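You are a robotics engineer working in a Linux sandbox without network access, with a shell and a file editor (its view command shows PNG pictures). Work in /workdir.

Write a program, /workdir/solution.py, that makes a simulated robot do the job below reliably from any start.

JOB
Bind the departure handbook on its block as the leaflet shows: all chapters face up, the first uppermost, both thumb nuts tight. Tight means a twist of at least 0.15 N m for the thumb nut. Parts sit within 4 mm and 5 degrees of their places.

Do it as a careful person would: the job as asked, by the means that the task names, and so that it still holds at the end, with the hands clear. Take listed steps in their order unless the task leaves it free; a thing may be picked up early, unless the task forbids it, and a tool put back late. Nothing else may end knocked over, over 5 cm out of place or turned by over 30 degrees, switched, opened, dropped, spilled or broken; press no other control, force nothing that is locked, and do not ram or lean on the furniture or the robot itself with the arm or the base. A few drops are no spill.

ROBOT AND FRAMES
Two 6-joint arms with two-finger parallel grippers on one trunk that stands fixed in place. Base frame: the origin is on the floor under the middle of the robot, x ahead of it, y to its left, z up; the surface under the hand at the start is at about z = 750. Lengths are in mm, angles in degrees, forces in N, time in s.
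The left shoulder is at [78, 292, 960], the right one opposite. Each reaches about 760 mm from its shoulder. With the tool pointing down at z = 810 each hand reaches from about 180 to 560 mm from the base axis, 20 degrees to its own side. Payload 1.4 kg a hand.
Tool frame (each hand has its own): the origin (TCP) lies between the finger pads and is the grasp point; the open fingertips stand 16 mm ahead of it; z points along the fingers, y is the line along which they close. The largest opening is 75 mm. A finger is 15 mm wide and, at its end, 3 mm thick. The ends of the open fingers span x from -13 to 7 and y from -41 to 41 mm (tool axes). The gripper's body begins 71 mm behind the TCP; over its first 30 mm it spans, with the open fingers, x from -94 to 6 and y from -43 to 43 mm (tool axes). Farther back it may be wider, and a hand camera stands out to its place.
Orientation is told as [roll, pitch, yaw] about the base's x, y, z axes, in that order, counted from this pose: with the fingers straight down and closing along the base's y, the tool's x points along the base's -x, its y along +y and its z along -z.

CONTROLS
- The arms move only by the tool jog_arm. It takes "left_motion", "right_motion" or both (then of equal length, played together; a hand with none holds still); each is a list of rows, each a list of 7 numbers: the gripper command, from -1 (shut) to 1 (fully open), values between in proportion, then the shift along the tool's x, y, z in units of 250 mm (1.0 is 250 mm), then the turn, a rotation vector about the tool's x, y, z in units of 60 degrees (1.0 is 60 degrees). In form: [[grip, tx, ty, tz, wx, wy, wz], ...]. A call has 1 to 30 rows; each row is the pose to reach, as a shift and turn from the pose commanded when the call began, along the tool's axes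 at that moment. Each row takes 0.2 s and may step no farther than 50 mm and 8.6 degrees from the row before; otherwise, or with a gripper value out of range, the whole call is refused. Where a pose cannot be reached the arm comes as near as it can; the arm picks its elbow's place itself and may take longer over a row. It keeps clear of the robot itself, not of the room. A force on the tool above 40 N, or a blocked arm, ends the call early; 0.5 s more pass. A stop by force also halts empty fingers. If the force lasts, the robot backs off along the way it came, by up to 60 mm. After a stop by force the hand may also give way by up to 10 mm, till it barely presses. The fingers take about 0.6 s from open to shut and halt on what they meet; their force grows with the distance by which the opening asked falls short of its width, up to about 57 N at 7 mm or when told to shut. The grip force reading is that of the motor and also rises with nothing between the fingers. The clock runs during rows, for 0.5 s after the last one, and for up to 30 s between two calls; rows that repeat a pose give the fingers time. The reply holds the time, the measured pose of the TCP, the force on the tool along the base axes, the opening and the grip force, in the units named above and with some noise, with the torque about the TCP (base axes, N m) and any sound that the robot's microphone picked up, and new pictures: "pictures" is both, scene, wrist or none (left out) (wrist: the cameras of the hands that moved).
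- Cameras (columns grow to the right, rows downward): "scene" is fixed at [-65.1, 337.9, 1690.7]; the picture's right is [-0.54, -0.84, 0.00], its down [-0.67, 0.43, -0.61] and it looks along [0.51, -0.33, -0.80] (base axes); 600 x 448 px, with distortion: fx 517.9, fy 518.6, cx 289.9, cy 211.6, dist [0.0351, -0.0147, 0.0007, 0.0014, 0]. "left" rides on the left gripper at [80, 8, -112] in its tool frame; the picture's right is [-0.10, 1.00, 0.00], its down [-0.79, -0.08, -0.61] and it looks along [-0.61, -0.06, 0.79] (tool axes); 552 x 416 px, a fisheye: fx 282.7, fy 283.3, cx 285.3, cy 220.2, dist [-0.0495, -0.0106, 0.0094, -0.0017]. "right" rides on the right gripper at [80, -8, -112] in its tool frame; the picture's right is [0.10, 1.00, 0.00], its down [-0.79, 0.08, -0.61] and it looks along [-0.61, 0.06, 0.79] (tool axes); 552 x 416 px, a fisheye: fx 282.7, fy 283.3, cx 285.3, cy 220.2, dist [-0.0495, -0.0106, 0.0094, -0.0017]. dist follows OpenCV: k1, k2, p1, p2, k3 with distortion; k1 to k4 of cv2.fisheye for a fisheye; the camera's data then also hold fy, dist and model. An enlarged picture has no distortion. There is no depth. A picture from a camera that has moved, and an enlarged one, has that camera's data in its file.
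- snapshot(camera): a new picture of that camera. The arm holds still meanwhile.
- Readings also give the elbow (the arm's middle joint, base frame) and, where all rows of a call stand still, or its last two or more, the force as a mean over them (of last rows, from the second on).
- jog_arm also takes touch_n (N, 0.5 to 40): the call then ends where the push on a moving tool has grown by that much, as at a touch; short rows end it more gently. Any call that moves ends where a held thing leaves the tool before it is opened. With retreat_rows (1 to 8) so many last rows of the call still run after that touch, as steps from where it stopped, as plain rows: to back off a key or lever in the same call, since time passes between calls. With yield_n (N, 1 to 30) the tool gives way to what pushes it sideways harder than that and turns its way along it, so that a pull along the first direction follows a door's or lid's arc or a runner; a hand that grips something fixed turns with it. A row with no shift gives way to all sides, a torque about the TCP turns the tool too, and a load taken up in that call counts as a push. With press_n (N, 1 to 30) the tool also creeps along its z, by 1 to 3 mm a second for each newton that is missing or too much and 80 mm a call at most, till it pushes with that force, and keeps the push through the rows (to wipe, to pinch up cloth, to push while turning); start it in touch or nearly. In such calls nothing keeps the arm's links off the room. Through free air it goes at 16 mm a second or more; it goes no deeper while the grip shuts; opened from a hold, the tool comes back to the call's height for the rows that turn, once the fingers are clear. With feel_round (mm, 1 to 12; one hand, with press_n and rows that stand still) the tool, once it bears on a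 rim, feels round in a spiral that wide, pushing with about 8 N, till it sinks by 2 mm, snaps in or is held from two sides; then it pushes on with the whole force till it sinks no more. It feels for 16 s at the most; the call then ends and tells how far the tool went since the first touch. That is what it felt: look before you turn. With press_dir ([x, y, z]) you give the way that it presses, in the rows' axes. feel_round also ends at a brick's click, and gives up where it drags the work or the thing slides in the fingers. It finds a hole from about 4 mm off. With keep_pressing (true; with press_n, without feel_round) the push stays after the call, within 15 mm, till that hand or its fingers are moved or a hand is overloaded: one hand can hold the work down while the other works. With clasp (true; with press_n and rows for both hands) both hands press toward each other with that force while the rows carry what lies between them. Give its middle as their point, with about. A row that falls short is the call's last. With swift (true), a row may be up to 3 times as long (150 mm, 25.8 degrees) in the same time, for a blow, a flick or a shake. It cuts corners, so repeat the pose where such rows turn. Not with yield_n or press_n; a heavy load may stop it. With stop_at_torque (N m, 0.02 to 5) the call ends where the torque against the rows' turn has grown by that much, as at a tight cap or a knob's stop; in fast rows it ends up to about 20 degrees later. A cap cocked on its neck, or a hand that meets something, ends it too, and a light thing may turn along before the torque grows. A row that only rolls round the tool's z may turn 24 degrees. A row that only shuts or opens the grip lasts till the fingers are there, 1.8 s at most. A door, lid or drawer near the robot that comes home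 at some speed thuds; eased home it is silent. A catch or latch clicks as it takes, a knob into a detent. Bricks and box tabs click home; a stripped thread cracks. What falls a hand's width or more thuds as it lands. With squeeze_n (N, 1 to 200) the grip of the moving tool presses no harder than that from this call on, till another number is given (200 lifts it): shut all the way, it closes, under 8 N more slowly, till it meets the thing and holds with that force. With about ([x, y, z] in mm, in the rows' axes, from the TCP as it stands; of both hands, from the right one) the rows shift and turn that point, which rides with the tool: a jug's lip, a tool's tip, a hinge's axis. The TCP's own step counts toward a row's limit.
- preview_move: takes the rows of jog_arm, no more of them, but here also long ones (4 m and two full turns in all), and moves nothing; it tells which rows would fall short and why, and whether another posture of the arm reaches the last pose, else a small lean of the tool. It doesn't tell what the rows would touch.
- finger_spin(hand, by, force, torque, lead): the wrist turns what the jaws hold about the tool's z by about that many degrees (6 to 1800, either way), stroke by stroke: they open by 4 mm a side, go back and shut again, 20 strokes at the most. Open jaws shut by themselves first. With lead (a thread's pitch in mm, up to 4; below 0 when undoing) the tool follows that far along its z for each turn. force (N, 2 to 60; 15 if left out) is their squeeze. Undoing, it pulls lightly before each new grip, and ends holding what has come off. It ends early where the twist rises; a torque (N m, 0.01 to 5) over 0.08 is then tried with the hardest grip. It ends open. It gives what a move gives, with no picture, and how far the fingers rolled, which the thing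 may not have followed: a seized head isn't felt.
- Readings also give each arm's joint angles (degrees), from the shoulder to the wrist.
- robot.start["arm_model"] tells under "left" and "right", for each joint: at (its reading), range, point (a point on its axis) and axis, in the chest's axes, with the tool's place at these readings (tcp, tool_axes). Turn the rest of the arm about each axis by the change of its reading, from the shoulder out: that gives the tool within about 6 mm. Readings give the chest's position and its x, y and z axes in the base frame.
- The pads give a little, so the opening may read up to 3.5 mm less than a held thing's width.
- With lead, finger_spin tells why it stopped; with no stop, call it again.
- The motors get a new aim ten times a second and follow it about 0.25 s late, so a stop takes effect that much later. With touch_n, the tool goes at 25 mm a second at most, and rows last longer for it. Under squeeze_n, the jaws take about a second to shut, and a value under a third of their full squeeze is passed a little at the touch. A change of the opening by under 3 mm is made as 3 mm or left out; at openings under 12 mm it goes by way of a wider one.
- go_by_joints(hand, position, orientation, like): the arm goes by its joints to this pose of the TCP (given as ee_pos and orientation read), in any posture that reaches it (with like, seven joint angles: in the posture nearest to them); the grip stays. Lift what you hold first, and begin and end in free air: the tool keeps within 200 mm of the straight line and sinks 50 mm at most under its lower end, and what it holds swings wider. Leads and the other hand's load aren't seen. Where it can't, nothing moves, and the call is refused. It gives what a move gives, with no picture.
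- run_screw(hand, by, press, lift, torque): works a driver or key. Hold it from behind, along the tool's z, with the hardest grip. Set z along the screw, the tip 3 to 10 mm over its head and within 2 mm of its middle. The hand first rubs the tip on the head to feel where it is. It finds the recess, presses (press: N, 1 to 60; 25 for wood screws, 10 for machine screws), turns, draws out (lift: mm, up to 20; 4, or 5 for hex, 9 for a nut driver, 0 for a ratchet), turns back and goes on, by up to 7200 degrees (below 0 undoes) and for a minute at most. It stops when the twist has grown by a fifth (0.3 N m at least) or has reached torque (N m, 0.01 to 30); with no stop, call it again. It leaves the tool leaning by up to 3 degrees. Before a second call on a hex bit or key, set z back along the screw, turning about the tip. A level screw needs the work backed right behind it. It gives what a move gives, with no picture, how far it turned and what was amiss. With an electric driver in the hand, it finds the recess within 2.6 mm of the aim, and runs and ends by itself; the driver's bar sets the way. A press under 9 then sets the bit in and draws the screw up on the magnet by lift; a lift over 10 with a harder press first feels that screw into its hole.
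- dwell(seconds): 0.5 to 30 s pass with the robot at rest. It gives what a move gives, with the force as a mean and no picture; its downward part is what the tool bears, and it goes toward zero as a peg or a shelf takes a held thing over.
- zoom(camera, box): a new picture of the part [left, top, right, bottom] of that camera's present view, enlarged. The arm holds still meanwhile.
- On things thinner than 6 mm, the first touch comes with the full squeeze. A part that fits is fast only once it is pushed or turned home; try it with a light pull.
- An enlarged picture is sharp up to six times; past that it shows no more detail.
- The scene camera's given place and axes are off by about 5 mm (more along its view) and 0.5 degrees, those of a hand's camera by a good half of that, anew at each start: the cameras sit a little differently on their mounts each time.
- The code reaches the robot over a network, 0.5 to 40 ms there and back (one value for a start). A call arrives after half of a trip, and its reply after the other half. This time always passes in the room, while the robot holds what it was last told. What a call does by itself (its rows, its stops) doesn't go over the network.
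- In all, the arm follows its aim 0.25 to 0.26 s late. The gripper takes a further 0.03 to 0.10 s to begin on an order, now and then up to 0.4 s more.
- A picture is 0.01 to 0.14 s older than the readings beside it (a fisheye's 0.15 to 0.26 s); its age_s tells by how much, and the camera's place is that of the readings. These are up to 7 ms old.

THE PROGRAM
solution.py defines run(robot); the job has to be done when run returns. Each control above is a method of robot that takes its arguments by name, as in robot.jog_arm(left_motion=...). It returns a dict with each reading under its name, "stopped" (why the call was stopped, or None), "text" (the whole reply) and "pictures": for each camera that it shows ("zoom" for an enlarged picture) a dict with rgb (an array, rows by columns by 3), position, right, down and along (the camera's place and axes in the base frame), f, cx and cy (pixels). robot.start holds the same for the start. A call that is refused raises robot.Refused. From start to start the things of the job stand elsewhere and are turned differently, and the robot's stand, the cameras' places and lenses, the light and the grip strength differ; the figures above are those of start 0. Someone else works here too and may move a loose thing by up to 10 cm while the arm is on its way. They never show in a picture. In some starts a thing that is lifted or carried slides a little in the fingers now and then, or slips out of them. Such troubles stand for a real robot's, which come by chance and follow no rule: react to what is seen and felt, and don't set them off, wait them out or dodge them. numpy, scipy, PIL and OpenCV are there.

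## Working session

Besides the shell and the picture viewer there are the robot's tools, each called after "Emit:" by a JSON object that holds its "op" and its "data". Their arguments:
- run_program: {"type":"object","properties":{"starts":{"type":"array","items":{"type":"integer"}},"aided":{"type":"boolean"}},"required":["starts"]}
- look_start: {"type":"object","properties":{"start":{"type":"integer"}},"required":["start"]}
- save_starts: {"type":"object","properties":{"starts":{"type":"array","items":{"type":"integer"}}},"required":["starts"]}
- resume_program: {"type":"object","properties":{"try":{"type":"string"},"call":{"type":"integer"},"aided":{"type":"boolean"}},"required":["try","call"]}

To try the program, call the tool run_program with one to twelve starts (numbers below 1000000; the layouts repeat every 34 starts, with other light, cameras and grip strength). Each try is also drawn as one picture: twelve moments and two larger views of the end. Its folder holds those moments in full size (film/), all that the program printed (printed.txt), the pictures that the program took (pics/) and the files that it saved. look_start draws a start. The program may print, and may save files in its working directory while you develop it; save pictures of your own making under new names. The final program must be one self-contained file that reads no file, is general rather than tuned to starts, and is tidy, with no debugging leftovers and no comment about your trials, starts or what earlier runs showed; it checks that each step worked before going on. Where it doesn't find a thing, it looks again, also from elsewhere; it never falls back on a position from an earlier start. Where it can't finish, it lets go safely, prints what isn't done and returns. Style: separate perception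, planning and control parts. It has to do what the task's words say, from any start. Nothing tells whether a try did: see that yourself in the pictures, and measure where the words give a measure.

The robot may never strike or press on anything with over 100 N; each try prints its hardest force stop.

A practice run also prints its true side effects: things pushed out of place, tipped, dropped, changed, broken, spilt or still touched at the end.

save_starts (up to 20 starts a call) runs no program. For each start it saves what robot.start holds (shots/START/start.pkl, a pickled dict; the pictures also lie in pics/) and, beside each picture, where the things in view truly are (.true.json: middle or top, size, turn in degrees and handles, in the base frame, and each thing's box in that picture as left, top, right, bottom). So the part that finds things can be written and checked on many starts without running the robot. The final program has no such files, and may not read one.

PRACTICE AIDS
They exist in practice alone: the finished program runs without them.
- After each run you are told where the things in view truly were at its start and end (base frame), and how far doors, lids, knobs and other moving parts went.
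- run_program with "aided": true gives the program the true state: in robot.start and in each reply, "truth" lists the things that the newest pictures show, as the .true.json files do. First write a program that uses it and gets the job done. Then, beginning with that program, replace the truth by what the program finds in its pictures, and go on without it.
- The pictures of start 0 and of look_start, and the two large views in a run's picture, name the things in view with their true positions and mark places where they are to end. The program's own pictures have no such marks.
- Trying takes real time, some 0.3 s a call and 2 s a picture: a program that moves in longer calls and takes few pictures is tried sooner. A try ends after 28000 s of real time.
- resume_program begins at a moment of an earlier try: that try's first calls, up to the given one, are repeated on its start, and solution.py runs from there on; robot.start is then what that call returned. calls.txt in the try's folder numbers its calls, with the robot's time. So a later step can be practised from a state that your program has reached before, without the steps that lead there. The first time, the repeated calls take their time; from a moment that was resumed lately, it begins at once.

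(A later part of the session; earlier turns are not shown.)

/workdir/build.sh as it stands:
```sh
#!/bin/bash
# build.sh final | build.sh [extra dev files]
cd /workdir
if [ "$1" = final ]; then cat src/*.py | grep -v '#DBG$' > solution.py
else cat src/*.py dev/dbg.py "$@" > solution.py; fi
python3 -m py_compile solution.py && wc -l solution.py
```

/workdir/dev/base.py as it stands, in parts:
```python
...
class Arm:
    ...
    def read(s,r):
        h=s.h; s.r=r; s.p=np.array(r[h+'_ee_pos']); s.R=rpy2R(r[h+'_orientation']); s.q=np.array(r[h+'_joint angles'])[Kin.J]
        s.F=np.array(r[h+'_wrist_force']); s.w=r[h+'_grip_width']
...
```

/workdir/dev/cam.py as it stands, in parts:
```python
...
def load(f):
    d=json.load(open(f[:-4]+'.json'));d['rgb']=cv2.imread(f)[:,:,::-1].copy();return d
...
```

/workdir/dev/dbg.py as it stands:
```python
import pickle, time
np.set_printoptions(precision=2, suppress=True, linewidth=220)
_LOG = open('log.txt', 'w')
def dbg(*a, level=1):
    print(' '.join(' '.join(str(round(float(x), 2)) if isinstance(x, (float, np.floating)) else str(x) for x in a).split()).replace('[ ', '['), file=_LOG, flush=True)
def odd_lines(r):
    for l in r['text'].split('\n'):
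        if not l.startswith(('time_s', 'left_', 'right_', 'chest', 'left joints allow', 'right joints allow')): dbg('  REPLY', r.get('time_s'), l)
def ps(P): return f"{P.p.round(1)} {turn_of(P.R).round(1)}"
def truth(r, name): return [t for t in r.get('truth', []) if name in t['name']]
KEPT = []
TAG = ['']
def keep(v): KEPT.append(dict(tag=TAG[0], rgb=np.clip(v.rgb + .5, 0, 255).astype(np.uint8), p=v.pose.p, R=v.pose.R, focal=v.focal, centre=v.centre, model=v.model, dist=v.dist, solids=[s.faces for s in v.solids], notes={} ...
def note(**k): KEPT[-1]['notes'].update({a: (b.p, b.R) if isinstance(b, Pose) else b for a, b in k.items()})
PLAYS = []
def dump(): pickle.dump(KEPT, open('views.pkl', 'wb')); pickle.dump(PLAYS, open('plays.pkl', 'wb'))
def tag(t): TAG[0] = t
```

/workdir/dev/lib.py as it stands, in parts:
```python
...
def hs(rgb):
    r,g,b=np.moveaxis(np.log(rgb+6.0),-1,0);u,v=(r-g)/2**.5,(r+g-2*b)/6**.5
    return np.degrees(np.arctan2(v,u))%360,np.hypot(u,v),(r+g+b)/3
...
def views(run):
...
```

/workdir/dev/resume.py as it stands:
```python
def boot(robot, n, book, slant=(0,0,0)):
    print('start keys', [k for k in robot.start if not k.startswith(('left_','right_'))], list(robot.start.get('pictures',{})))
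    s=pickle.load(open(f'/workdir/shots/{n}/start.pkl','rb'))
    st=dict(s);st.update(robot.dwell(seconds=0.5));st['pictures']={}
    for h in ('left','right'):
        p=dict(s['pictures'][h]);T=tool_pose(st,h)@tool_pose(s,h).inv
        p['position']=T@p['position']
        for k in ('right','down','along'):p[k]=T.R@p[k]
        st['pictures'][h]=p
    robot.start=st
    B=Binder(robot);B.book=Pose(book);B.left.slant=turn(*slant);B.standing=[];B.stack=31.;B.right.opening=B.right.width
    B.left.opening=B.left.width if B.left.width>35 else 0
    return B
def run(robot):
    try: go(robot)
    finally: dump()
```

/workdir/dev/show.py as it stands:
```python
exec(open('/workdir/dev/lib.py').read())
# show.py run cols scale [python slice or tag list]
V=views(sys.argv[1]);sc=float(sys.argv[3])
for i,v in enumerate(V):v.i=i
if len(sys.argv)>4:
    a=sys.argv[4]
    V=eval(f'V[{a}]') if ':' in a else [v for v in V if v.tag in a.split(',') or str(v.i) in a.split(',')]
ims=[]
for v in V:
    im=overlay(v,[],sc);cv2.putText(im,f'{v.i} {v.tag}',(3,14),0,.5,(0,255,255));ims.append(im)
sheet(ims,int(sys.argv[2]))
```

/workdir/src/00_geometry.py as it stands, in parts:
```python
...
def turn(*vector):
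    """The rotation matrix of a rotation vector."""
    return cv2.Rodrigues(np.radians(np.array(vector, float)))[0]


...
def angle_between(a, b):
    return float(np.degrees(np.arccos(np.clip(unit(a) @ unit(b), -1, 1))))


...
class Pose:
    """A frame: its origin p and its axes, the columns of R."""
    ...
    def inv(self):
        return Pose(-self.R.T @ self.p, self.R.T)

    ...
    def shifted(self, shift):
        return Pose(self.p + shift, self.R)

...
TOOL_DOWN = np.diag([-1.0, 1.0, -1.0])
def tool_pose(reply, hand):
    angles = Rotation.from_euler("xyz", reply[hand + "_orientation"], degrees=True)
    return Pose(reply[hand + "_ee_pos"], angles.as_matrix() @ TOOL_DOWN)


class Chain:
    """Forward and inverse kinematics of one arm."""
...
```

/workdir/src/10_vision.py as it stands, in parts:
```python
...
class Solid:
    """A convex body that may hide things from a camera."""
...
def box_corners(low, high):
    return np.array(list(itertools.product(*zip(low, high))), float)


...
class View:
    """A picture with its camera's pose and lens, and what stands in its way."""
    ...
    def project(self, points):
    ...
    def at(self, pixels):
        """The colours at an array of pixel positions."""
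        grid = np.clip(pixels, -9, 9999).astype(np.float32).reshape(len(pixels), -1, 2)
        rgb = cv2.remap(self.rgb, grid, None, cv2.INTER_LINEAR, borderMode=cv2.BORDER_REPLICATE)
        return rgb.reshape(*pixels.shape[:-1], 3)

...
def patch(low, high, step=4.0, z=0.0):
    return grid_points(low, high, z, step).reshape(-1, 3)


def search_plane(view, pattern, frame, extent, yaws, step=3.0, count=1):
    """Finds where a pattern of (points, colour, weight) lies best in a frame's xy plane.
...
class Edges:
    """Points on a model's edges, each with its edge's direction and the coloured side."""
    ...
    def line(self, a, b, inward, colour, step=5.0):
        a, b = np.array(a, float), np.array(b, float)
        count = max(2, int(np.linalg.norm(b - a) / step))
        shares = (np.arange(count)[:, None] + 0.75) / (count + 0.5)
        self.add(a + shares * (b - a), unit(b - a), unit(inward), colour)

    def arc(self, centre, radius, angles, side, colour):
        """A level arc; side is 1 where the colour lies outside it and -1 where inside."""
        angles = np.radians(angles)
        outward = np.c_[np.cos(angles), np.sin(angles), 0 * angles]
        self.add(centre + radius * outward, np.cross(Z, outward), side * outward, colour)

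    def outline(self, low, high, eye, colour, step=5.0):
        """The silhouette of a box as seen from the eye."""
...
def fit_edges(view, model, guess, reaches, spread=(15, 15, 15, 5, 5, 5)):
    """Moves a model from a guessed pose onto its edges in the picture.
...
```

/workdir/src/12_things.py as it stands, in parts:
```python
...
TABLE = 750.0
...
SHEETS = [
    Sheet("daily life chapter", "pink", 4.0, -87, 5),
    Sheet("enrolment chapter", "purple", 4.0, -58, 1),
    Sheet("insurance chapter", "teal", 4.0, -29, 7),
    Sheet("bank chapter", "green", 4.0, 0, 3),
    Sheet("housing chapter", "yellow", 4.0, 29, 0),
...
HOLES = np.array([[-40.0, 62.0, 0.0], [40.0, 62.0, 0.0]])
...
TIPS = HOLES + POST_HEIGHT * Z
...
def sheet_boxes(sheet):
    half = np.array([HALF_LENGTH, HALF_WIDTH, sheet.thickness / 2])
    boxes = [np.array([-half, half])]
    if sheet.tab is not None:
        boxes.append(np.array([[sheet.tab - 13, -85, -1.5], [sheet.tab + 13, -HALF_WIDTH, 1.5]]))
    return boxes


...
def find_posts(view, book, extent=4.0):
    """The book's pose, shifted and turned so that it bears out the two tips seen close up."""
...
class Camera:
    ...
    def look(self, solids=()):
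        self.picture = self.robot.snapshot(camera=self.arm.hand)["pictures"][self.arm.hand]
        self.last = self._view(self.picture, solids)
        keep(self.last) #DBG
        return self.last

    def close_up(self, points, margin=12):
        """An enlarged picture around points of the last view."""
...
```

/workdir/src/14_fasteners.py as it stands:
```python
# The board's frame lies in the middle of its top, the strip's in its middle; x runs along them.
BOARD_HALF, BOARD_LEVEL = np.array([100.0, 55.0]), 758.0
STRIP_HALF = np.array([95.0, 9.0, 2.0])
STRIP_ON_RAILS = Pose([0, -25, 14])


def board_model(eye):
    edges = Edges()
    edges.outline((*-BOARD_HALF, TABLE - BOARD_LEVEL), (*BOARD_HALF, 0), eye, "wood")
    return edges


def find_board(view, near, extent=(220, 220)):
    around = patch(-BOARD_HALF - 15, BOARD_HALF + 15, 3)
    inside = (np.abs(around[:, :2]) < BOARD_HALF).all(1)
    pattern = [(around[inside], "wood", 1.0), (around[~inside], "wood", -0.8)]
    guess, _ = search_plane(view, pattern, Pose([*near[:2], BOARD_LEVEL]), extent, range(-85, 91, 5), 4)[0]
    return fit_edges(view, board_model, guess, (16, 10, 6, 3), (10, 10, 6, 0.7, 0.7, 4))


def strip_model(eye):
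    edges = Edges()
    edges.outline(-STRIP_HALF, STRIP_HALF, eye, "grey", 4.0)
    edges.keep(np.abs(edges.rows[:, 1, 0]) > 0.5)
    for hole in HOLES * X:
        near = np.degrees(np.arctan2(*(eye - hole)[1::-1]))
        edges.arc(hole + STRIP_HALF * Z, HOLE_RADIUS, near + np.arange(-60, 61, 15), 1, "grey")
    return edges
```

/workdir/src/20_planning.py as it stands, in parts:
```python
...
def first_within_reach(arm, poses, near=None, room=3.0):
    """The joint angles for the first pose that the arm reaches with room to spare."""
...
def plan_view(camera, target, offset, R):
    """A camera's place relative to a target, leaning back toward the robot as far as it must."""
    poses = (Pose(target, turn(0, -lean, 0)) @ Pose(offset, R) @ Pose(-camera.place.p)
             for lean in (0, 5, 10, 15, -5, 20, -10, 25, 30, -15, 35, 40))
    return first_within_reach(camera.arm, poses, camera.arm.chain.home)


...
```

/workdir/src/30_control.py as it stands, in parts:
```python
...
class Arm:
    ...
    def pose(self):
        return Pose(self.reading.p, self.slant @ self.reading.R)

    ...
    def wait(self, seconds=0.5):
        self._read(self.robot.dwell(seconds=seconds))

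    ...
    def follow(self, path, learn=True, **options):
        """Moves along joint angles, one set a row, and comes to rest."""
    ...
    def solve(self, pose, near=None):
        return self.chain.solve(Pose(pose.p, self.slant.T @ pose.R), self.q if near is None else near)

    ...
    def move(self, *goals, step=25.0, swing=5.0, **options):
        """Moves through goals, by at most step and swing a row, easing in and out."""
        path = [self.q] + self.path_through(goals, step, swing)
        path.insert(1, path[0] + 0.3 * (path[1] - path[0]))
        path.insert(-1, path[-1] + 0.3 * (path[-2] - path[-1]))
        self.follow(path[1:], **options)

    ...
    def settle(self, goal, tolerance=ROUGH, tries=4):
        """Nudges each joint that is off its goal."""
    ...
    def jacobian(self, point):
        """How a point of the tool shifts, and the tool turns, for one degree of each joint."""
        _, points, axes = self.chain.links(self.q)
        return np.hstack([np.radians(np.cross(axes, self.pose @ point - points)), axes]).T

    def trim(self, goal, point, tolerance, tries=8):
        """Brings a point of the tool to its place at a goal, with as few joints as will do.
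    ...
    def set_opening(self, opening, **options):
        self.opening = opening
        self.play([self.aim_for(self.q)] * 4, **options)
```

```bash
cd /workdir && tail -2 runs/014_start3/calls.txt; cat >> src/14_fasteners.py <<'E'
def front_model(eye):
    """The front cover's outline and the band printed across it."""
    edges, face = Edges(), SHEETS[-1].thickness / 2
    edges.outline(*sheet_boxes(SHEETS[-1])[0], eye, "navy", 4.0)
    for x, side, colour in ((-57.6, 1, "yellow"), (-45.6, -1, "yellow"), (-34.9, -1, "red")):
        edges.line((x, -72, face), (x, 50, face), side * X, colour)
    edges.line((-57, 51.5, face), (-46, 51.5, face), -Y, "yellow", 2.0)
    edges.line((-45, 51.5, face), (-35, 51.5, face), -Y, "red", 2.0)
    return edges


NUT_RADIUS, NUT_HEIGHT = 12.2, 14.0


def find_nuts(view, near, count, extent=(200, 200)):
    around = patch((-22, -22), (22, 22), 2)
    radius = np.linalg.norm(around, axis=1)
    pattern = [(around[radius < NUT_RADIUS], "brass", 1.0),
               (around[(radius > NUT_RADIUS + 3) & (radius < 22)], "brass", -1.0)]
    return search_plane(view, pattern, Pose([*near[:2], TABLE + 11]), extent, [0], 2, count)


E
cat > dev/e7.py <<'E'
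def go(robot):
    B=boot(robot,3,(409,117,813),(-.3,-1.9,0));L,E=B.left,B.left_eye
    E.mount=Pose([4,2.5,-7.7],turn(0,.2,0));E.balance=np.array([.93,.99,.94])
    G=Pose([0.4,0,9.5],TOOL_DOWN);cover=Pose([407.2,116.7,841.3],turn(0,0,-.7))
    def see(cover):
        sol=[Solid(L.pose@G.inv@box_corners(-STRIP_HALF-1,STRIP_HALF+1))]
        c,q=fit_edges(E.look(sol),front_model,cover,(14,8,5,3),(5,5,5,.7,.7,1));note(S=c);dbg(TAG[0],'cover',ps(c),q);return c
    P=B.book@Pose([0,62+60,60])@G;L.move(L.pose.shifted(8*Z),P,step=12,swing=4);L.wait();tag('beside')
    cover=see(cover);book,sc=find_posts(E.close_up(B.book@TIPS,24),cover@Pose([0,0,-29.5]));rel=cover.inv@book;dbg('posts',ps(rel),sc)
    tool=lambda h,s=(0,0,0):(cover@rel@Pose([0,62,48+h])).shifted(s)@G
    L.move(tool(10),step=12);point=G.inv.p;rate=L.jacobian(point)[:3,1];slope=rate/rate[2]*(1,1,0);dbg(rate,slope)
    tag('align');cover=see(cover)
    s,q=fit_edges(E.close_up(L.pose@G.inv@(HOLES*X),16),strip_model,L.pose@G.inv,(12,6,3),(3,2,3,.5,.7,2));G=s.inv@L.pose;dbg('held',ps(G@Pose(R=TOOL_DOWN)),q);note(S=s)
    for i in range(12):
        L.trim(tool(4,5*slope),point,(.4,.4,1.5,1,1,.5),3);cover=see(cover)
        H=((cover@rel).inv@L.pose@G.inv).shifted(-TIPS.mean(0)-2*Z);land=H@(HOLES*X)-HOLES*X-(H.p[2]+1)*slope;dbg('  holes',ps(H),land[:,:2].ravel())
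        if np.linalg.norm(land[:,:2],axis=1).max()<.8:break
    dip=np.eye(6)[1]*-(H.p[2]+9)/rate[2];q0=L.q
    L.follow(np.linspace(L.q,L.q+dip,7)[1:],learn=False);tag('down');cover=see(cover)
    H=((cover@rel).inv@L.pose@G.inv).shifted(-TIPS.mean(0)-2*Z);dbg('down',ps(H),dip,L.q-q0,L.force)
    if H.p[2]>-4:return
    L.set_opening(34);L.move(L.pose.shifted(40*Z),step=10);tag('after');cover=see(cover);E.close_up(cover@rel@TIPS,16)
    L.opening=45
    L.move(plan_view(E,B.book@(-70,200,-55),300*Z,TOOL_DOWN),step=35,swing=7);tag('board')
    N=find_nuts(E.look(),(431,299),4);dbg([(ps(a),b) for a,b in N]);nut=Pose([*max(N[:2],key=lambda n:n[0].p[0])[0].p[:2],757])
    G=Pose([0,0,10],TOOL_DOWN);L.move((nut@G).shifted(35*Z));L.settle((nut@G).shifted(35*Z),tries=2);tag('nutpre')
    E.look();z=E.close_up(nut.p,46);note(S=nut)
E
./build.sh dev/resume.py dev/e7.py
```

```text
266 432.4 s zoom
267 432.4 s zoom
1191 solution.py
```

Emit:
{"op": "resume_program", "data": {"try": "014_start3", "call": 267}}

```text
start 3: the program ran to its end; ended at 475 s after 35 calls; force stops 0; side effects: none; picture: runs/015_start3/film.png
truly, at the start (base frame, mm): daily life chapter middle [397.0, -349.0, 835.0], turned 122.0 degrees; enrolment chapter middle [418.0, -230.0, 835.0], turned 111.0 degrees; insurance chapter middle [386.0, -408.0, 835.0], turned 97.0 degrees; bank chapter middle [407.0, -290.0, 835.0], turned 80.0 degrees; housing chapter middle [423.0, -201.0, 835.0], turned 63.0 degrees; flight chapter middle [392.0, -378.0, 835.0], turned 49.0 degrees; visa chapter middle [412.0, -260.0, 835.0], turned 38.0 degrees; front cover middle [402.0, -319.0, 830.0], turned 80.0 degrees; clamping strip middle [429.0, 274.0, 772.0], turned -95.0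 degrees; thumb nut middle [352.0, 379.0, 757.0], turned -149.0 degrees; thumb nut middle [497.0, 376.0, 757.0], turned -158.0 degrees; back cover middle [408.0, 119.0, 835.0], turned -90.0 degrees; binding block middle [408.0, 120.0, 782.0], turned -90.0 degrees; chapter sorter middle [405.0, -305.0, 778.0], turned -100.0 degrees; fastener board middle [431.0, 299.0, 760.0], turned -95.0 degrees
truly, at the end (base frame, mm): daily life chapter middle [406.0, 113.0, 815.0], turned -91.0 degrees; enrolment chapter middle [406.0, 113.0, 819.0], turned -91.0 degrees; insurance chapter middle [406.0, 113.0, 823.0], turned -91.0 degrees; bank chapter middle [406.0, 113.0, 827.0], turned -91.0 degrees; housing chapter middle [406.0, 114.0, 831.0], turned -91.0 degrees; flight chapter middle [406.0, 114.0, 835.0], turned -90.0 degrees; visa chapter middle [406.0, 114.0, 839.0], turned -91.0 degrees; front cover middle [406.0, 118.0, 843.0], turned -91.0 degrees; clamping strip middle [408.0, 181.0, 846.0], turned -90.0 degrees; thumb nut middle [352.0, 379.0, 757.0], turned -149.0 degrees; thumb nut middle [497.0, 376.0, 757.0], turned -158.0 degrees; fastener board middle [431.0, 299.0, 760.0], turned -95.0 degrees; back cover middle [408.0, 119.0, 835.0], turned -90.0 degrees; binding block middle [408.0, 120.0, 782.0], turned -90.0 degrees; leaflet middle [731.0, 142.0, 883.0], turned -100.0 degrees; shirt basket middle [778.0, 550.0, 780.0], turned -90.0 degrees
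start keys ['stopped', 'text', 'time_s', 'chest position', 'chest axes', '5.73 times; it has an f, cx and cy of its own', 'pictures', 'arm_model'] ['zoom']
```

```bash
cd /workdir; cat runs/015_start3/log.txt; python3 dev/show.py 015_start3 3 1 -6:
```

```text
beside cover [409. 118.9 842.1] [0.5 -1. -0.3] 0.91
posts [1.2 1. -29.5] [0. -0. 0.4] 1.28
[-1.49 0.45 -6.03] [0.25 -0.07 0. ]
align cover [406.7 118.4 841.9] [0.6 -0.8 -0.5] 0.79
held [0.8 -0.1 9.7] [-0.2 0. -0. ] 0.93
trim [2.8 -1.2 -5.8 0.2 -0.4 -0. ] [0. 0.82 -0. -0.99 -0.11 0. ] [-0.03 1.08 0.08 -1.44 -0.23 -0.03]
trim [-0.9 0.4 2.2 0.5 -0.2 -0. ] [0. -0.32 0. 0.36 0. 0. ] [-0.01 -0.1 -0.02 1.1 0.12 -0.02]
trim [3.2 -1.3 0.6 0.1 -1.1 -0. ] [0. -0.21 -0. -0.72 -0.11 0. ] [-0.09 -0.58 -0.01 -0.83 -0.2 0.02]
align cover [408.3 117.5 842.7] [-0.1 -1. -0.6] 0.78
holes [0.9 0.2 6.1] [-0. 0.1 0.2] [-0.86 0.59 -0.86 0.81]
trim [0.4 -0.5 -2.2 0. -0.1 -0.2] [0. 0.32 0. -0.24 -0.13 0. ] [0.1 -0.02 0.1 -0.49 0.02 0. ]
trim [-1. 0.5 -1.6 0.1 0.3 -0.1] [0. 0.27 -0. 0.14 0. -0.14] [-0.03 0.07 -0.07 0.03 0.09 0.17]
trim [-1.3 0.2 -1.4 0. 0.3 -0.3] [0. 0.24 0. 0.19 -0.13 -0.26] [0.03 0.02 -0.03 0.11 -0.02 -0.47]
align cover [406.2 118. 841.5] [-0.2 -0.6 -0.8] 0.78
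holes [3.9 -0.9 6.8] [0.2 -0.6 -0. ] [1.97 -0.25 1.97 -0.32]
trim [-2.6 0.5 -2.9 -0.2 0.6 0. ] [0. 0.51 0. 0.42 -0.09 0. ] [-0.03 0.3 0.07 0.05 -0.02 0.06]
trim [-1.7 0.1 -0.9 -0.3 0.2 -0.1] [0. 0.17 0. 0.3 -0.13 0. ] [0.03 -0.04 0.08 0.18 0.04 0.03]
trim [-0.5 -0.1 -1. -0.4 0. -0.1] [0. 0.21 0. 0. -0.09 0. ] [0.01 0.42 -0.11 0.1 -0.02 0.01]
align cover [406.8 117.9 841.7] [-0.3 -0.6 -0.7] 0.78
holes [0.6 -0.1 2.6] [0.5 0.4 -0. ] [-0.29 0.14 -0.29 0.14]
down cover [406.7 118.7 842.3] [0. -0.8 -0.6] 0.8
down [-1.5 -0.5 -7.9] [0.5 2.1 -0.1] [0. 1.93 0. 0. 0. 0. ] [-0.01 1.66 -0.11 -0.03 -0.14 -0.03] [-2.1 0.3 1.6]
after cover [407.1 119.2 843. ] [-0.3 -0.8 -0.6] 0.68
[('[499. 381. 761.] [0. 0. 0.]', 0.6050020456314087), ('[355. 381. 761.] [0. 0. 0.]', 0.5848732590675354), ('[369. 99. 761.] [0. 0. 0.]', 0.555751621723175), ('[511. 239. 761.] [0. 0. 0.]', 0.2982464134693146)]
```

View /workdir/out/a.png

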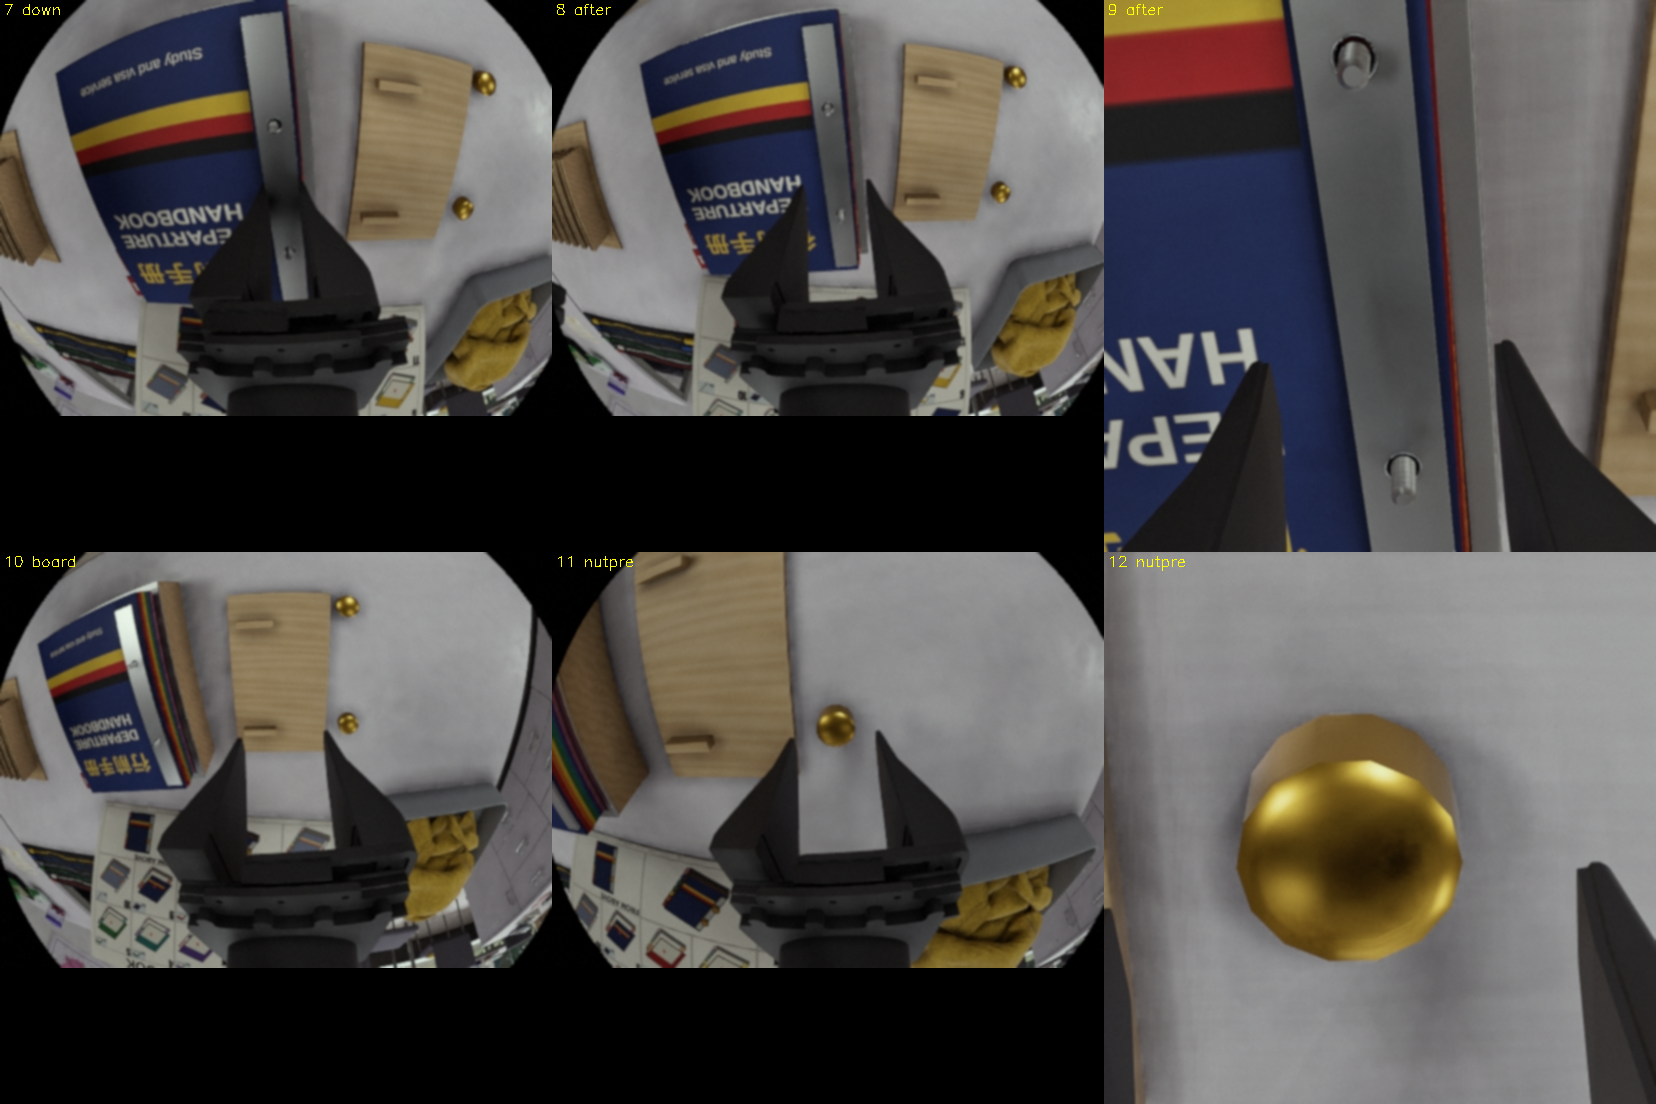

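```bash
cd /workdir && python3 - <<'E'
s=open('src/14_fasteners.py').read()
s=s.replace('''def find_nuts(''','''def nut_model(eye):
    """A nut's silhouette; its frame lies in its middle."""
    edges, up = Edges(), np.sign(eye[2]) * NUT_HEIGHT / 2 * Z
    near = np.degrees(np.arctan2(eye[1], eye[0]))
    side_seen = np.degrees(np.arccos(min(1, NUT_RADIUS / np.hypot(eye[0], eye[1] + 1e-6))))
    angles = np.arange(-176.25, 180, 7.5)
    edges.arc(up, NUT_RADIUS, near + angles[np.abs(angles) >= side_seen], -1, "brass")
    edges.arc(-up, NUT_RADIUS, near + angles[np.abs(angles) < side_seen - 15], -1, "brass")
    return edges


def find_nuts(''')
open('src/14_fasteners.py','w').write(s)
E
cat > /tmp/a.py <<'E'
exec(open('dev/lib.py').read())
V=views('015_start3');v=V[-1]
n,q=fit_edges(V[-2],nut_model,v.n['S'],(10,6,3),(6,6,2,1,1,.1));print(ps(n),q)
for sp in ((3,3,.2,.5,.5,.1),(3,3,10,.5,.5,.1),(3,3,10,10,10,.1)):
    m,q=fit_edges(v,nut_model,n,(20,10,5,3),sp);print(ps(m),q)
for a in range(90,271,15):
    P=m@(12.2*np.cos(np.radians(a)),12.2*np.sin(np.radians(a)),-5);print(a,np.round(hs(v.at(v.project(P))),2).ravel(),end=' ')
print()
st=pickle.load(open('shots/3/start.pkl','rb'));CL,CR=Chain(st,'left'),Chain(st,'right')
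Lp=Pose([400,130,1030],turn(-65,0,0)@TOOL_DOWN)
for yaw in (0,20,40):
  q,m=CL.solve(Pose(Lp.p,turn(0,0,yaw)@Lp.R),CL.home);print(q,m)
cam=tool_pose(st,'right').inv@View(st['pictures']['right']).pose
qr=[p for p in pickle.load(open('runs/013_start3/plays.pkl','rb')) if p[0]=='right'][-1][2];T=CR.pose(qr);print(qr,ps(T),(T@cam).p,(T@cam).R[:,2],T.R[:,2])
E
python3 /tmp/a.py
```

```text
[497.1 377.  756.9] [-0.  0. -0.] 0.5454545454545454
[497.4 377.1 756.9] [-0.  0.  0.] 0.3409090909090909
[497.2 377.2 757.4] [-0.  0. -0.] 0.3409090909090909
[497.4 377.2 757.1] [ 0.5 -0.3  0. ] 0.36363636363636365
90 [56.88  0.05  4.77] 105 [61.56  0.11  4.66] 120 [65.82  0.28  4.51] 135 [70.28  0.45  4.42] 150 [71.99  0.53  4.39] 165 [73.6   0.63  4.36] 180 [73.83  0.56  4.49] 195 [73.07  0.49  4.59] 210 [71.11  0.36  4.77] 225 [64.21  0.19  4.88] 240 [58.81  0.12  4.86] 255 [54.57  0.09  4.61] 270 [78.16  1.06  4.04] 
[ 2.86 23.59 86.61 63.65 25.15  6.79] 0.0006688207198471105
[  2.29   4.25 114.63  21.96  33.03  44.16] 0.00042380316016743096
[  5.4   -9.47 131.67   1.01  50.5   67.39] 4.7642208384377905e-05
[ 41.8    0.46 129.61 -14.29 101.36  62.57] [399.3  10.4 987.6] [ 29.7 119.3  53.3] [262.34   5.01 990.06] [1.   0.01 0.01] [ 0.79  0.44 -0.43]
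```

```bash
cd /workdir && cat > dev/e8.py <<'E'
def go(robot):
    B=boot(robot,3,(409,117,813),(-.3,-1.5,0));L,E=B.left,B.left_eye;R=B.right
    E.mount=Pose([4,2.5,-7.7],turn(0,.2,0));E.balance=np.array([.93,.99,.94]);tag('pre')
    nut,q=fit_edges(E.look(),nut_model,Pose([497,377,757]),(10,6,3),(6,6,2,1,1,.1));dbg(ps(nut),q)
    G=Pose([0,0,11],TOOL_DOWN);L.opening=40
    L.move(nut@G,step=8);L.trim(nut@G,np.zeros(3),(1.5,1.5,1.5,.7,.7,3),4);tag('at')
    nut,q=fit_edges(E.look(),nut_model,nut,(10,6,3),(6,6,1,1,1,.1));dbg('at',ps((nut@G).inv@L.pose),q)
    L.set_opening(0);dbg('shut',L.width);L.move(L.pose.shifted(150*Z),step=16);tag('held');E.look();E.close_up(L.pose@(0,0,11),46);note(S=L.pose@G.inv,tool=L.pose)
    R.move(Pose([330,-30,960],turn(0,0,60)@R.pose.R))
    L.move(first_within_reach(L,[Pose([440,20,1000],turn(0,0,a)@turn(-65,0,0)@TOOL_DOWN) for a in (-20,-10,0)]));L.wait();tag('under')
    B.right_eye.look();B.right_eye.close_up(L.pose@(0,0,11),46)
E
./build.sh dev/resume.py dev/e8.py; tail -1 runs/015_start3/calls.txt
```

```text
1186 solution.py
302 474.9 s zoom
```

Emit:
{"op": "resume_program", "data": {"try": "015_start3", "call": 302}}

```text
start 3: the program crashed; ended at 481 s after 7 calls; force stops 0; side effects: book nut is still touched; picture: runs/016_start3/film.png
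truly, at the start (base frame, mm): daily life chapter middle [397.0, -349.0, 835.0], turned 122.0 degrees; enrolment chapter middle [418.0, -230.0, 835.0], turned 111.0 degrees; insurance chapter middle [386.0, -408.0, 835.0], turned 97.0 degrees; bank chapter middle [407.0, -290.0, 835.0], turned 80.0 degrees; housing chapter middle [423.0, -201.0, 835.0], turned 63.0 degrees; flight chapter middle [392.0, -378.0, 835.0], turned 49.0 degrees; visa chapter middle [412.0, -260.0, 835.0], turned 38.0 degrees; front cover middle [402.0, -319.0, 830.0], turned 80.0 degrees; clamping strip middle [429.0, 274.0, 772.0], turned -95.0 degrees; thumb nut middle [352.0, 379.0, 757.0], turned -149.0 degrees; thumb nut middle [497.0, 376.0, 757.0], turned -158.0 degrees; back cover middle [408.0, 119.0, 835.0], turned -90.0 degrees; binding block middle [408.0, 120.0, 782.0], turned -90.0 degrees; chapter sorter middle [405.0, -305.0, 778.0], turned -100.0 degrees; fastener board middle [431.0, 299.0, 760.0], turned -95.0 degrees
truly, at the end (base frame, mm): daily life chapter middle [406.0, 113.0, 815.0], turned -91.0 degrees; enrolment chapter middle [406.0, 113.0, 819.0], turned -91.0 degrees; insurance chapter middle [406.0, 113.0, 823.0], turned -91.0 degrees; bank chapter middle [406.0, 113.0, 827.0], turned -91.0 degrees; housing chapter middle [406.0, 114.0, 831.0], turned -91.0 degrees; flight chapter middle [406.0, 114.0, 835.0], turned -90.0 degrees; visa chapter middle [406.0, 114.0, 839.0], turned -91.0 degrees; front cover middle [406.0, 118.0, 843.0], turned -91.0 degrees; clamping strip middle [408.0, 181.0, 846.0], turned -90.0 degrees; thumb nut middle [352.0, 379.0, 757.0], turned -149.0 degrees; thumb nut middle [497.0, 377.0, 757.0], turned -159.0 degrees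; fastener board middle [431.0, 299.0, 760.0], turned -95.0 degrees; back cover middle [408.0, 119.0, 835.0], turned -90.0 degrees; binding block middle [408.0, 120.0, 782.0], turned -90.0 degrees; shirt basket middle [778.0, 550.0, 780.0], turned -90.0 degrees; leaflet middle [731.0, 142.0, 883.0], turned -100.0 degrees
start keys ['stopped', 'text', 'time_s', 'chest position', 'chest axes', '5.68 times; it has an f, cx and cy of its own', 'pictures', 'arm_model'] ['zoom']
Traceback (most recent call last):
  File "solution.py", line 1174, in run
    try: go(robot)
         ~~^^^^^^^
  File "solution.py", line 1183, in go
    L.set_opening(0);dbg('shut',L.width);L.move(L.pose.shifted(150*Z),step=16);tag('held');E.look();E.close_up(L.pose@(0,0,11),46);note(S=L.pose@G.inv,tool=L.pose)
                                         ~~~~~~^^^^^^^^^^^^^^^^^^^^^^^^^^^^^^^
  File "solution.py", line 916, in move
    path = [self.q] + self.path_through(goals, step, swing)
                      ~~~~~~~~~~~~~~~~~^^^^^^^^^^^^^^^^^^^^
  File "solution.py", line 906, in path_through
    path.append(self.joints_for(here.toward(goal, share), path[-1]))
                ~~~~~~~~~~~~~~~^^^^^^^^^^^^^^^^^^^^^^^^^^^^^^^^^^^^
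  File "solution.py", line 893, in joints_for
    raise Trouble(f"the {self.hand} arm does not reach {pose.p.round()}")
<run_path>.Trouble: the left arm does not reach [496. 376. 918.]
```

```bash
cd /workdir; cat runs/016_start3/log.txt; python3 dev/show.py 016_start3 3 1 2,3,5; tail -22 runs/016_start3/calls.txt | tr '\n' ';'
```

```text
[496.3 376.5 757.1] [-0.1 0. -0. ] 0.57
at [0.5 0.5 0.8] [0. -0.2 0.2] 0.34
shut 23.4
288 460.6 s jog_arm;289 460.7 s snapshot;290 462.9 s jog_arm;291 462.9 s snapshot;292 464.3 s jog_arm;293 466.4 s jog_arm;294 466.4 s snapshot;295 466.5 s zoom;296 468.7 s jog_arm;297 468.7 s snapshot;298 471.8 s jog_arm;299 473.3 s jog_arm;300 474.8 s jog_arm;301 474.9 s snapshot;302 474.9 s zoom;303 475.9 s dwell;304 476.7 s go_by_joints;305 477.4 s go_by_joints;306 477.5 s snapshot;307 479.9 s jog_arm;308 479.9 s snapshot;309 481.3 s jog_arm;Traceback (most recent call last):
  File "/workdir/dev/show.py", line 11, in <module>
    sheet(ims,int(sys.argv[2]))
    ~~~~~^^^^^^^^^^^^^^^^^^^^^^
  File "<string>", line 23, in sheet
ValueError: max() iterable argument is empty
```

View /workdir/out/a.png

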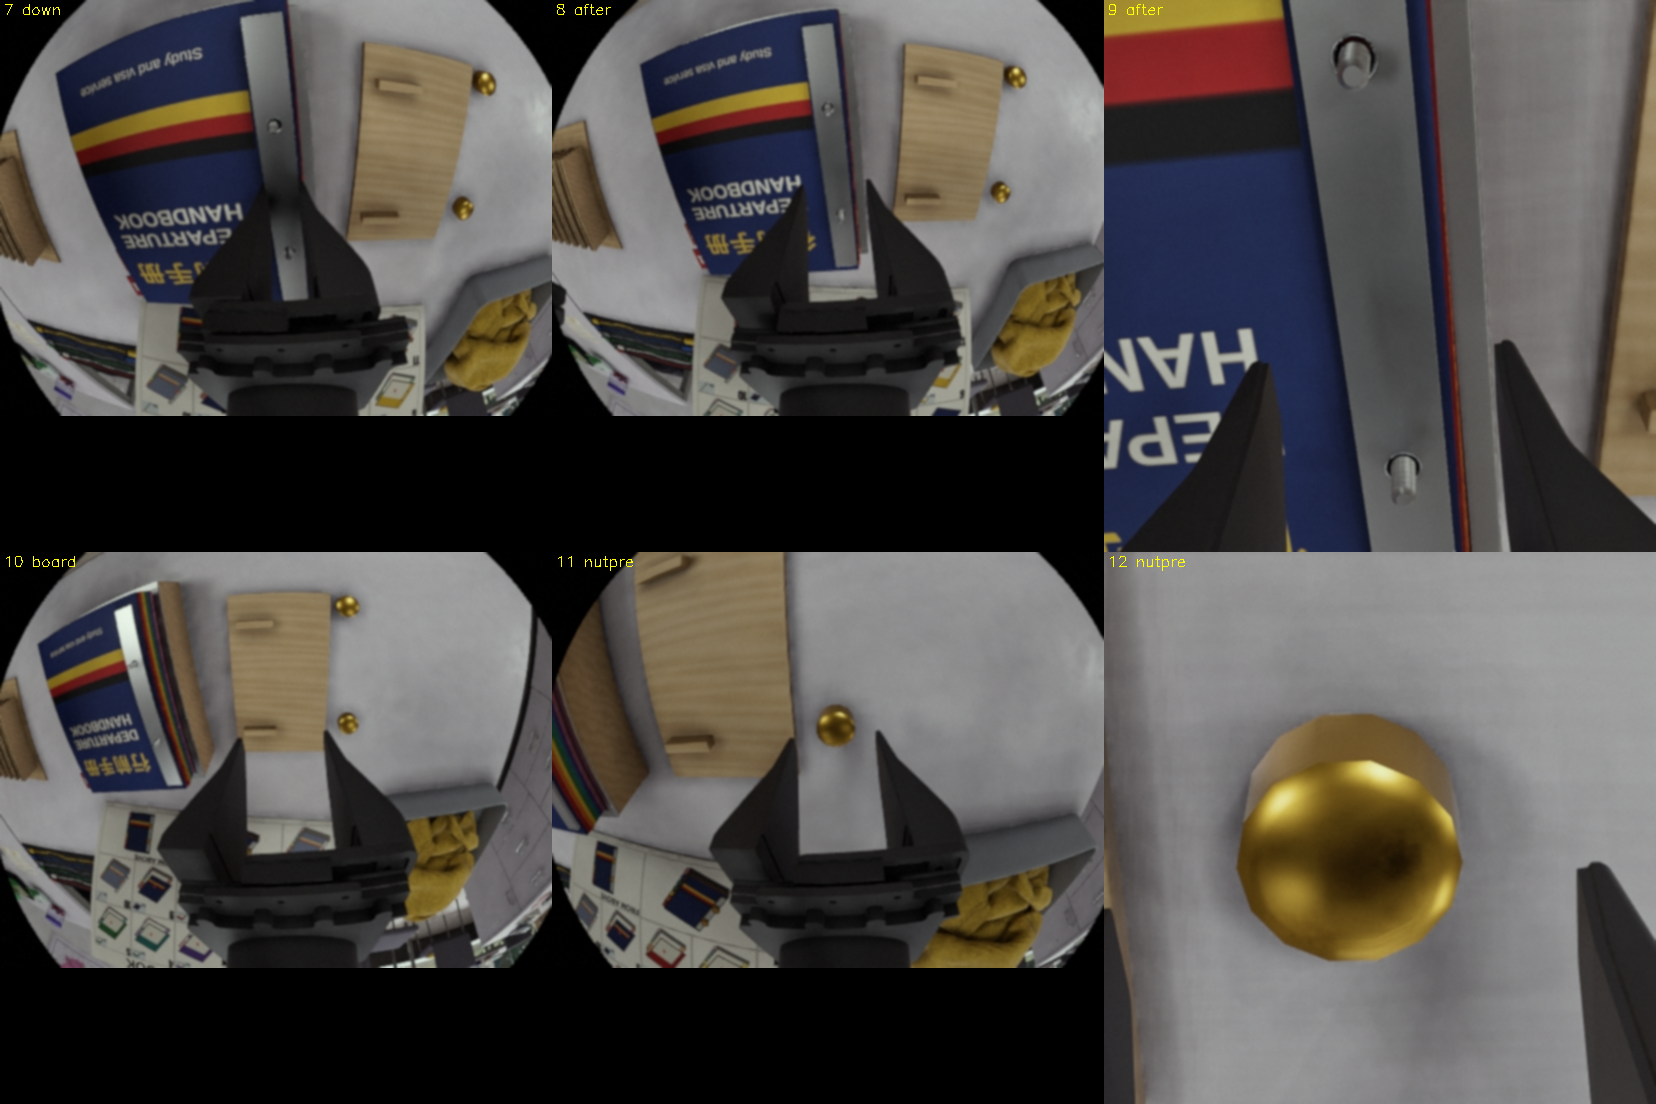

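```bash
cd /workdir && cat > /tmp/a.py <<'E'
exec(open('dev/lib.py').read())
st=pickle.load(open('shots/3/start.pkl','rb'));C=Chain(st,'left');print(C.low,C.high,C.points,C.axes,ps(C.tool))
for p in ((368,131),(368,331),(448,181),(498,131),(498,331),(548,181),(548,281)):
  for z in (866,880,895):
    o=[]
    for yaw in (-110,-90,-60,-30,0,30,60,90,110):
        q,m=C.solve(Pose([*p,z],turn(0,0,yaw)@TOOL_DOWN),C.home);T=C.pose(q)
        o.append(f"{q[3]:.0f}/{angle_between(T.R[:,2],-Z):.1f}")
    print(p,z,*o,q.round())
E
python3 /tmp/a.py
```

```text
[-148.  -88.    2.  -88.    2. -118.] [173. 118. 175.  88. 178. 118.] [[  60.32  299.98  919.3 ]
 [  75.41  286.87  960.2 ]
 [ 111.6   255.66 1219.8 ]
 [ 299.94   93.18 1261.7 ]
 [ 330.23   67.07 1188.  ]
 [ 300.04   92.08 1152.4 ]] [[ 0.    0.   -1.  ]
 [ 0.65  0.76  0.  ]
 [ 0.65  0.76  0.  ]
 [ 0.65  0.76  0.  ]
 [ 0.76 -0.65  0.01]
 [ 0.01  0.02  1.  ]] [ 254.7   89.9 1021.9] [  -1.5 -179.5    2. ]
(368, 131) 866 54/0.0 55/0.0 57/0.0 58/0.0 57/0.0 56/0.0 54/0.0 52/0.0 51/0.0 [ 23.  15. 114.  51.  90. 118.]
(368, 131) 880 57/0.0 58/0.0 60/0.0 61/0.0 60/0.0 58/0.0 56/0.0 55/0.0 54/0.0 [ 23.  14. 112.  54.  90. 118.]
(368, 131) 895 60/0.0 61/0.0 63/0.0 64/0.0 63/0.0 62/0.0 60/0.0 58/0.0 57/0.0 [ 23.  13. 110.  57.  90. 118.]
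(368, 331) 866 49/0.0 50/0.0 52/0.0 53/0.0 53/0.0 53/0.0 52/0.0 51/0.0 50/0.0 [-14.  12. 118.  50.  90.  96.]
(368, 331) 880 53/0.0 53/0.0 55/0.0 56/0.0 56/0.0 56/0.0 55/0.0 54/0.0 53/0.0 [-14.  11. 116.  53.  90.  96.]
(368, 331) 895 56/0.0 57/0.0 58/0.0 59/0.0 60/0.0 59/0.0 58/0.0 57/0.0 56/0.0 [-14.  10. 114.  56.  90.  96.]
(448, 181) 866 59/0.0 61/0.0 64/0.0 66/0.0 65/0.0 64/0.0 61/0.0 58/0.0 56/0.0 [ 12.  28.  96.  56.  90. 118.]
(448, 181) 880 62/0.0 64/0.0 67/0.0 68/0.0 68/0.0 66/0.0 63/0.0 60/0.0 59/0.0 [ 12.  27.  94.  59.  90. 118.]
(448, 181) 895 65/0.0 67/0.0 70/0.0 72/0.0 71/0.0 69/0.0 66/0.0 64/0.0 62/0.0 [ 12.  26.  92.  62.  90. 118.]
(498, 131) 866 71/0.0 75/0.0 81/0.0 87/0.0 85/0.0 78/0.0 72/0.0 67/0.0 64/0.0 [ 17.  41.  74.  64.  90. 118.]
(498, 131) 880 74/0.0 78/0.0 85/0.0 88/5.6 88/3.8 82/0.0 75/0.0 70/0.0 67/0.0 [ 17.  41.  72.  67.  90. 118.]
(498, 131) 895 77/0.0 81/0.0 88/3.9 88/10.0 88/9.5 87/0.0 78/0.0 73/0.0 70/0.0 [ 17.  40.  70.  70.  90. 118.]
(498, 331) 866 61/0.0 64/0.0 68/0.0 72/0.0 73/0.0 72/0.0 69/0.0 65/0.0 62/0.0 [-10.  38.  79.  62.  90. 100.]
(498, 331) 880 64/0.0 67/0.0 71/0.0 74/0.0 76/0.0 75/0.0 72/0.0 68/0.0 65/0.0 [-10.  38.  77.  65.  90. 100.]
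(498, 331) 895 67/0.0 70/0.0 74/0.0 78/0.0 80/0.0 79/0.0 75/0.0 71/0.0 68/0.0 [-10.  37.  75.  68.  90. 100.]
(548, 181) 866 79/0.0 88/1.2 83/3.4 83/7.8 88/5.5 82/4.2 88/3.6 77/0.0 72/0.0 [  9.  52.  56.  72.  90. 118.]
(548, 181) 880 83/0.0 88/5.8 83/4.6 88/12.1 88/8.0 88/6.8 88/3.3 80/0.0 75/0.0 [  9.  52.  53.  75.  90. 118.]
(548, 181) 895 87/0.0 88/3.4 83/7.8 88/8.5 88/10.8 88/9.5 88/12.7 84/0.0 79/0.0 [  9.  52.  50.  79.  90. 118.]
(548, 281) 866 72/0.0 76/0.0 87/0.0 88/7.9 84/5.2 85/2.1 85/0.0 75/0.0 71/0.0 [ -3.  50.  59.  71.  90. 107.]
(548, 281) 880 75/0.0 79/0.0 88/5.6 86/7.1 84/7.4 84/5.3 88/3.0 78/0.0 74/0.0 [ -3.  50.  57.  74.  90. 107.]
(548, 281) 895 78/0.0 83/0.0 88/10.0 84/5.3 84/9.9 84/8.1 88/5.7 82/0.0 77/0.0 [ -3.  50.  53.  77.  90. 107.]
```

```bash
cd /workdir
cat > dev/e8.py <<'E'
def go(robot):
    B=boot(robot,3,(409,117,813),(-.3,-1.5,0));L,E=B.left,B.left_eye;R=B.right
    E.mount=Pose([4,2.5,-7.7],turn(0,.2,0));E.balance=np.array([.93,.99,.94]);tag('pre')
    G=Pose([0,0,11],TOOL_DOWN)
    L.move(L.pose.shifted(120*Z),step=16);tag('held');E.look();E.close_up(L.pose@(0,0,11),46);note(S=L.pose@G.inv,tool=L.pose)
    R.move(Pose([330,-30,960],turn(0,0,60)@R.pose.R))
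    L.move(Pose([450,300,980],turn(0,-20,0)@TOOL_DOWN),first_within_reach(L,[Pose([440,20,1000],turn(0,0,a)@turn(-65,0,0)@TOOL_DOWN) for a in (-20,-10,0)]),step=15,swing=4);L.wait();tag('under')
    B.right_eye.look();B.right_eye.close_up(L.pose@(0,0,11),46)
E
sed -i '/start keys/d' dev/resume.py; ./build.sh dev/resume.py dev/e8.py
```

```text
1182 solution.py
```

Emit:
{"op": "resume_program", "data": {"try": "016_start3", "call": 309}}

```text
start 3: the program ran to its end; ended at 500 s after 12 calls; force stops 0; side effects: book nut is still touched; picture: runs/017_start3/film.png
truly, at the start (base frame, mm): daily life chapter middle [397.0, -349.0, 835.0], turned 122.0 degrees; enrolment chapter middle [418.0, -230.0, 835.0], turned 111.0 degrees; insurance chapter middle [386.0, -408.0, 835.0], turned 97.0 degrees; bank chapter middle [407.0, -290.0, 835.0], turned 80.0 degrees; housing chapter middle [423.0, -201.0, 835.0], turned 63.0 degrees; flight chapter middle [392.0, -378.0, 835.0], turned 49.0 degrees; visa chapter middle [412.0, -260.0, 835.0], turned 38.0 degrees; front cover middle [402.0, -319.0, 830.0], turned 80.0 degrees; clamping strip middle [429.0, 274.0, 772.0], turned -95.0 degrees; thumb nut middle [352.0, 379.0, 757.0], turned -149.0 degrees; thumb nut middle [497.0, 376.0, 757.0], turned -158.0 degrees; back cover middle [408.0, 119.0, 835.0], turned -90.0 degrees; binding block middle [408.0, 120.0, 782.0], turned -90.0 degrees; chapter sorter middle [405.0, -305.0, 778.0], turned -100.0 degrees; fastener board middle [431.0, 299.0, 760.0], turned -95.0 degrees
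truly, at the end (base frame, mm): daily life chapter middle [406.0, 113.0, 815.0], turned -91.0 degrees; enrolment chapter middle [406.0, 113.0, 819.0], turned -91.0 degrees; insurance chapter middle [406.0, 113.0, 823.0], turned -91.0 degrees; bank chapter middle [406.0, 113.0, 827.0], turned -91.0 degrees; housing chapter middle [406.0, 114.0, 831.0], turned -91.0 degrees; flight chapter middle [406.0, 114.0, 835.0], turned -90.0 degrees; visa chapter middle [406.0, 114.0, 839.0], turned -91.0 degrees; front cover middle [406.0, 118.0, 843.0], turned -91.0 degrees; clamping strip middle [408.0, 181.0, 846.0], turned -90.0 degrees; thumb nut middle [352.0, 379.0, 757.0], turned -149.0 degrees; thumb nut middle [436.0, 16.0, 988.0], turned -180.0 degrees; back cover middle [408.0, 119.0, 835.0], turned -90.0 degrees; binding block middle [408.0, 120.0, 782.0], turned -90.0 degrees; chapter sorter middle [405.0, -305.0, 778.0], turned -100.0 degrees; leaflet middle [731.0, 142.0, 883.0], turned -100.0 degrees; fastener board middle [431.0, 299.0, 760.0], turned -95.0 degrees
```

```bash
cd /workdir; cat runs/017_start3/log.txt; rm out/a.png; python3 dev/show.py 017_start3 3 1 1,2,3; tail -12 runs/017_start3/calls.txt | tr '\n' ';'
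```

```text
310 482.3 s dwell;311 483.0 s go_by_joints;312 483.8 s go_by_joints;313 486.8 s jog_arm;314 486.8 s snapshot;315 486.8 s zoom;316 490.6 s jog_arm;317 497.2 s jog_arm;318 499.0 s jog_arm;319 500.0 s dwell;320 500.0 s snapshot;321 500.1 s zoom;
```

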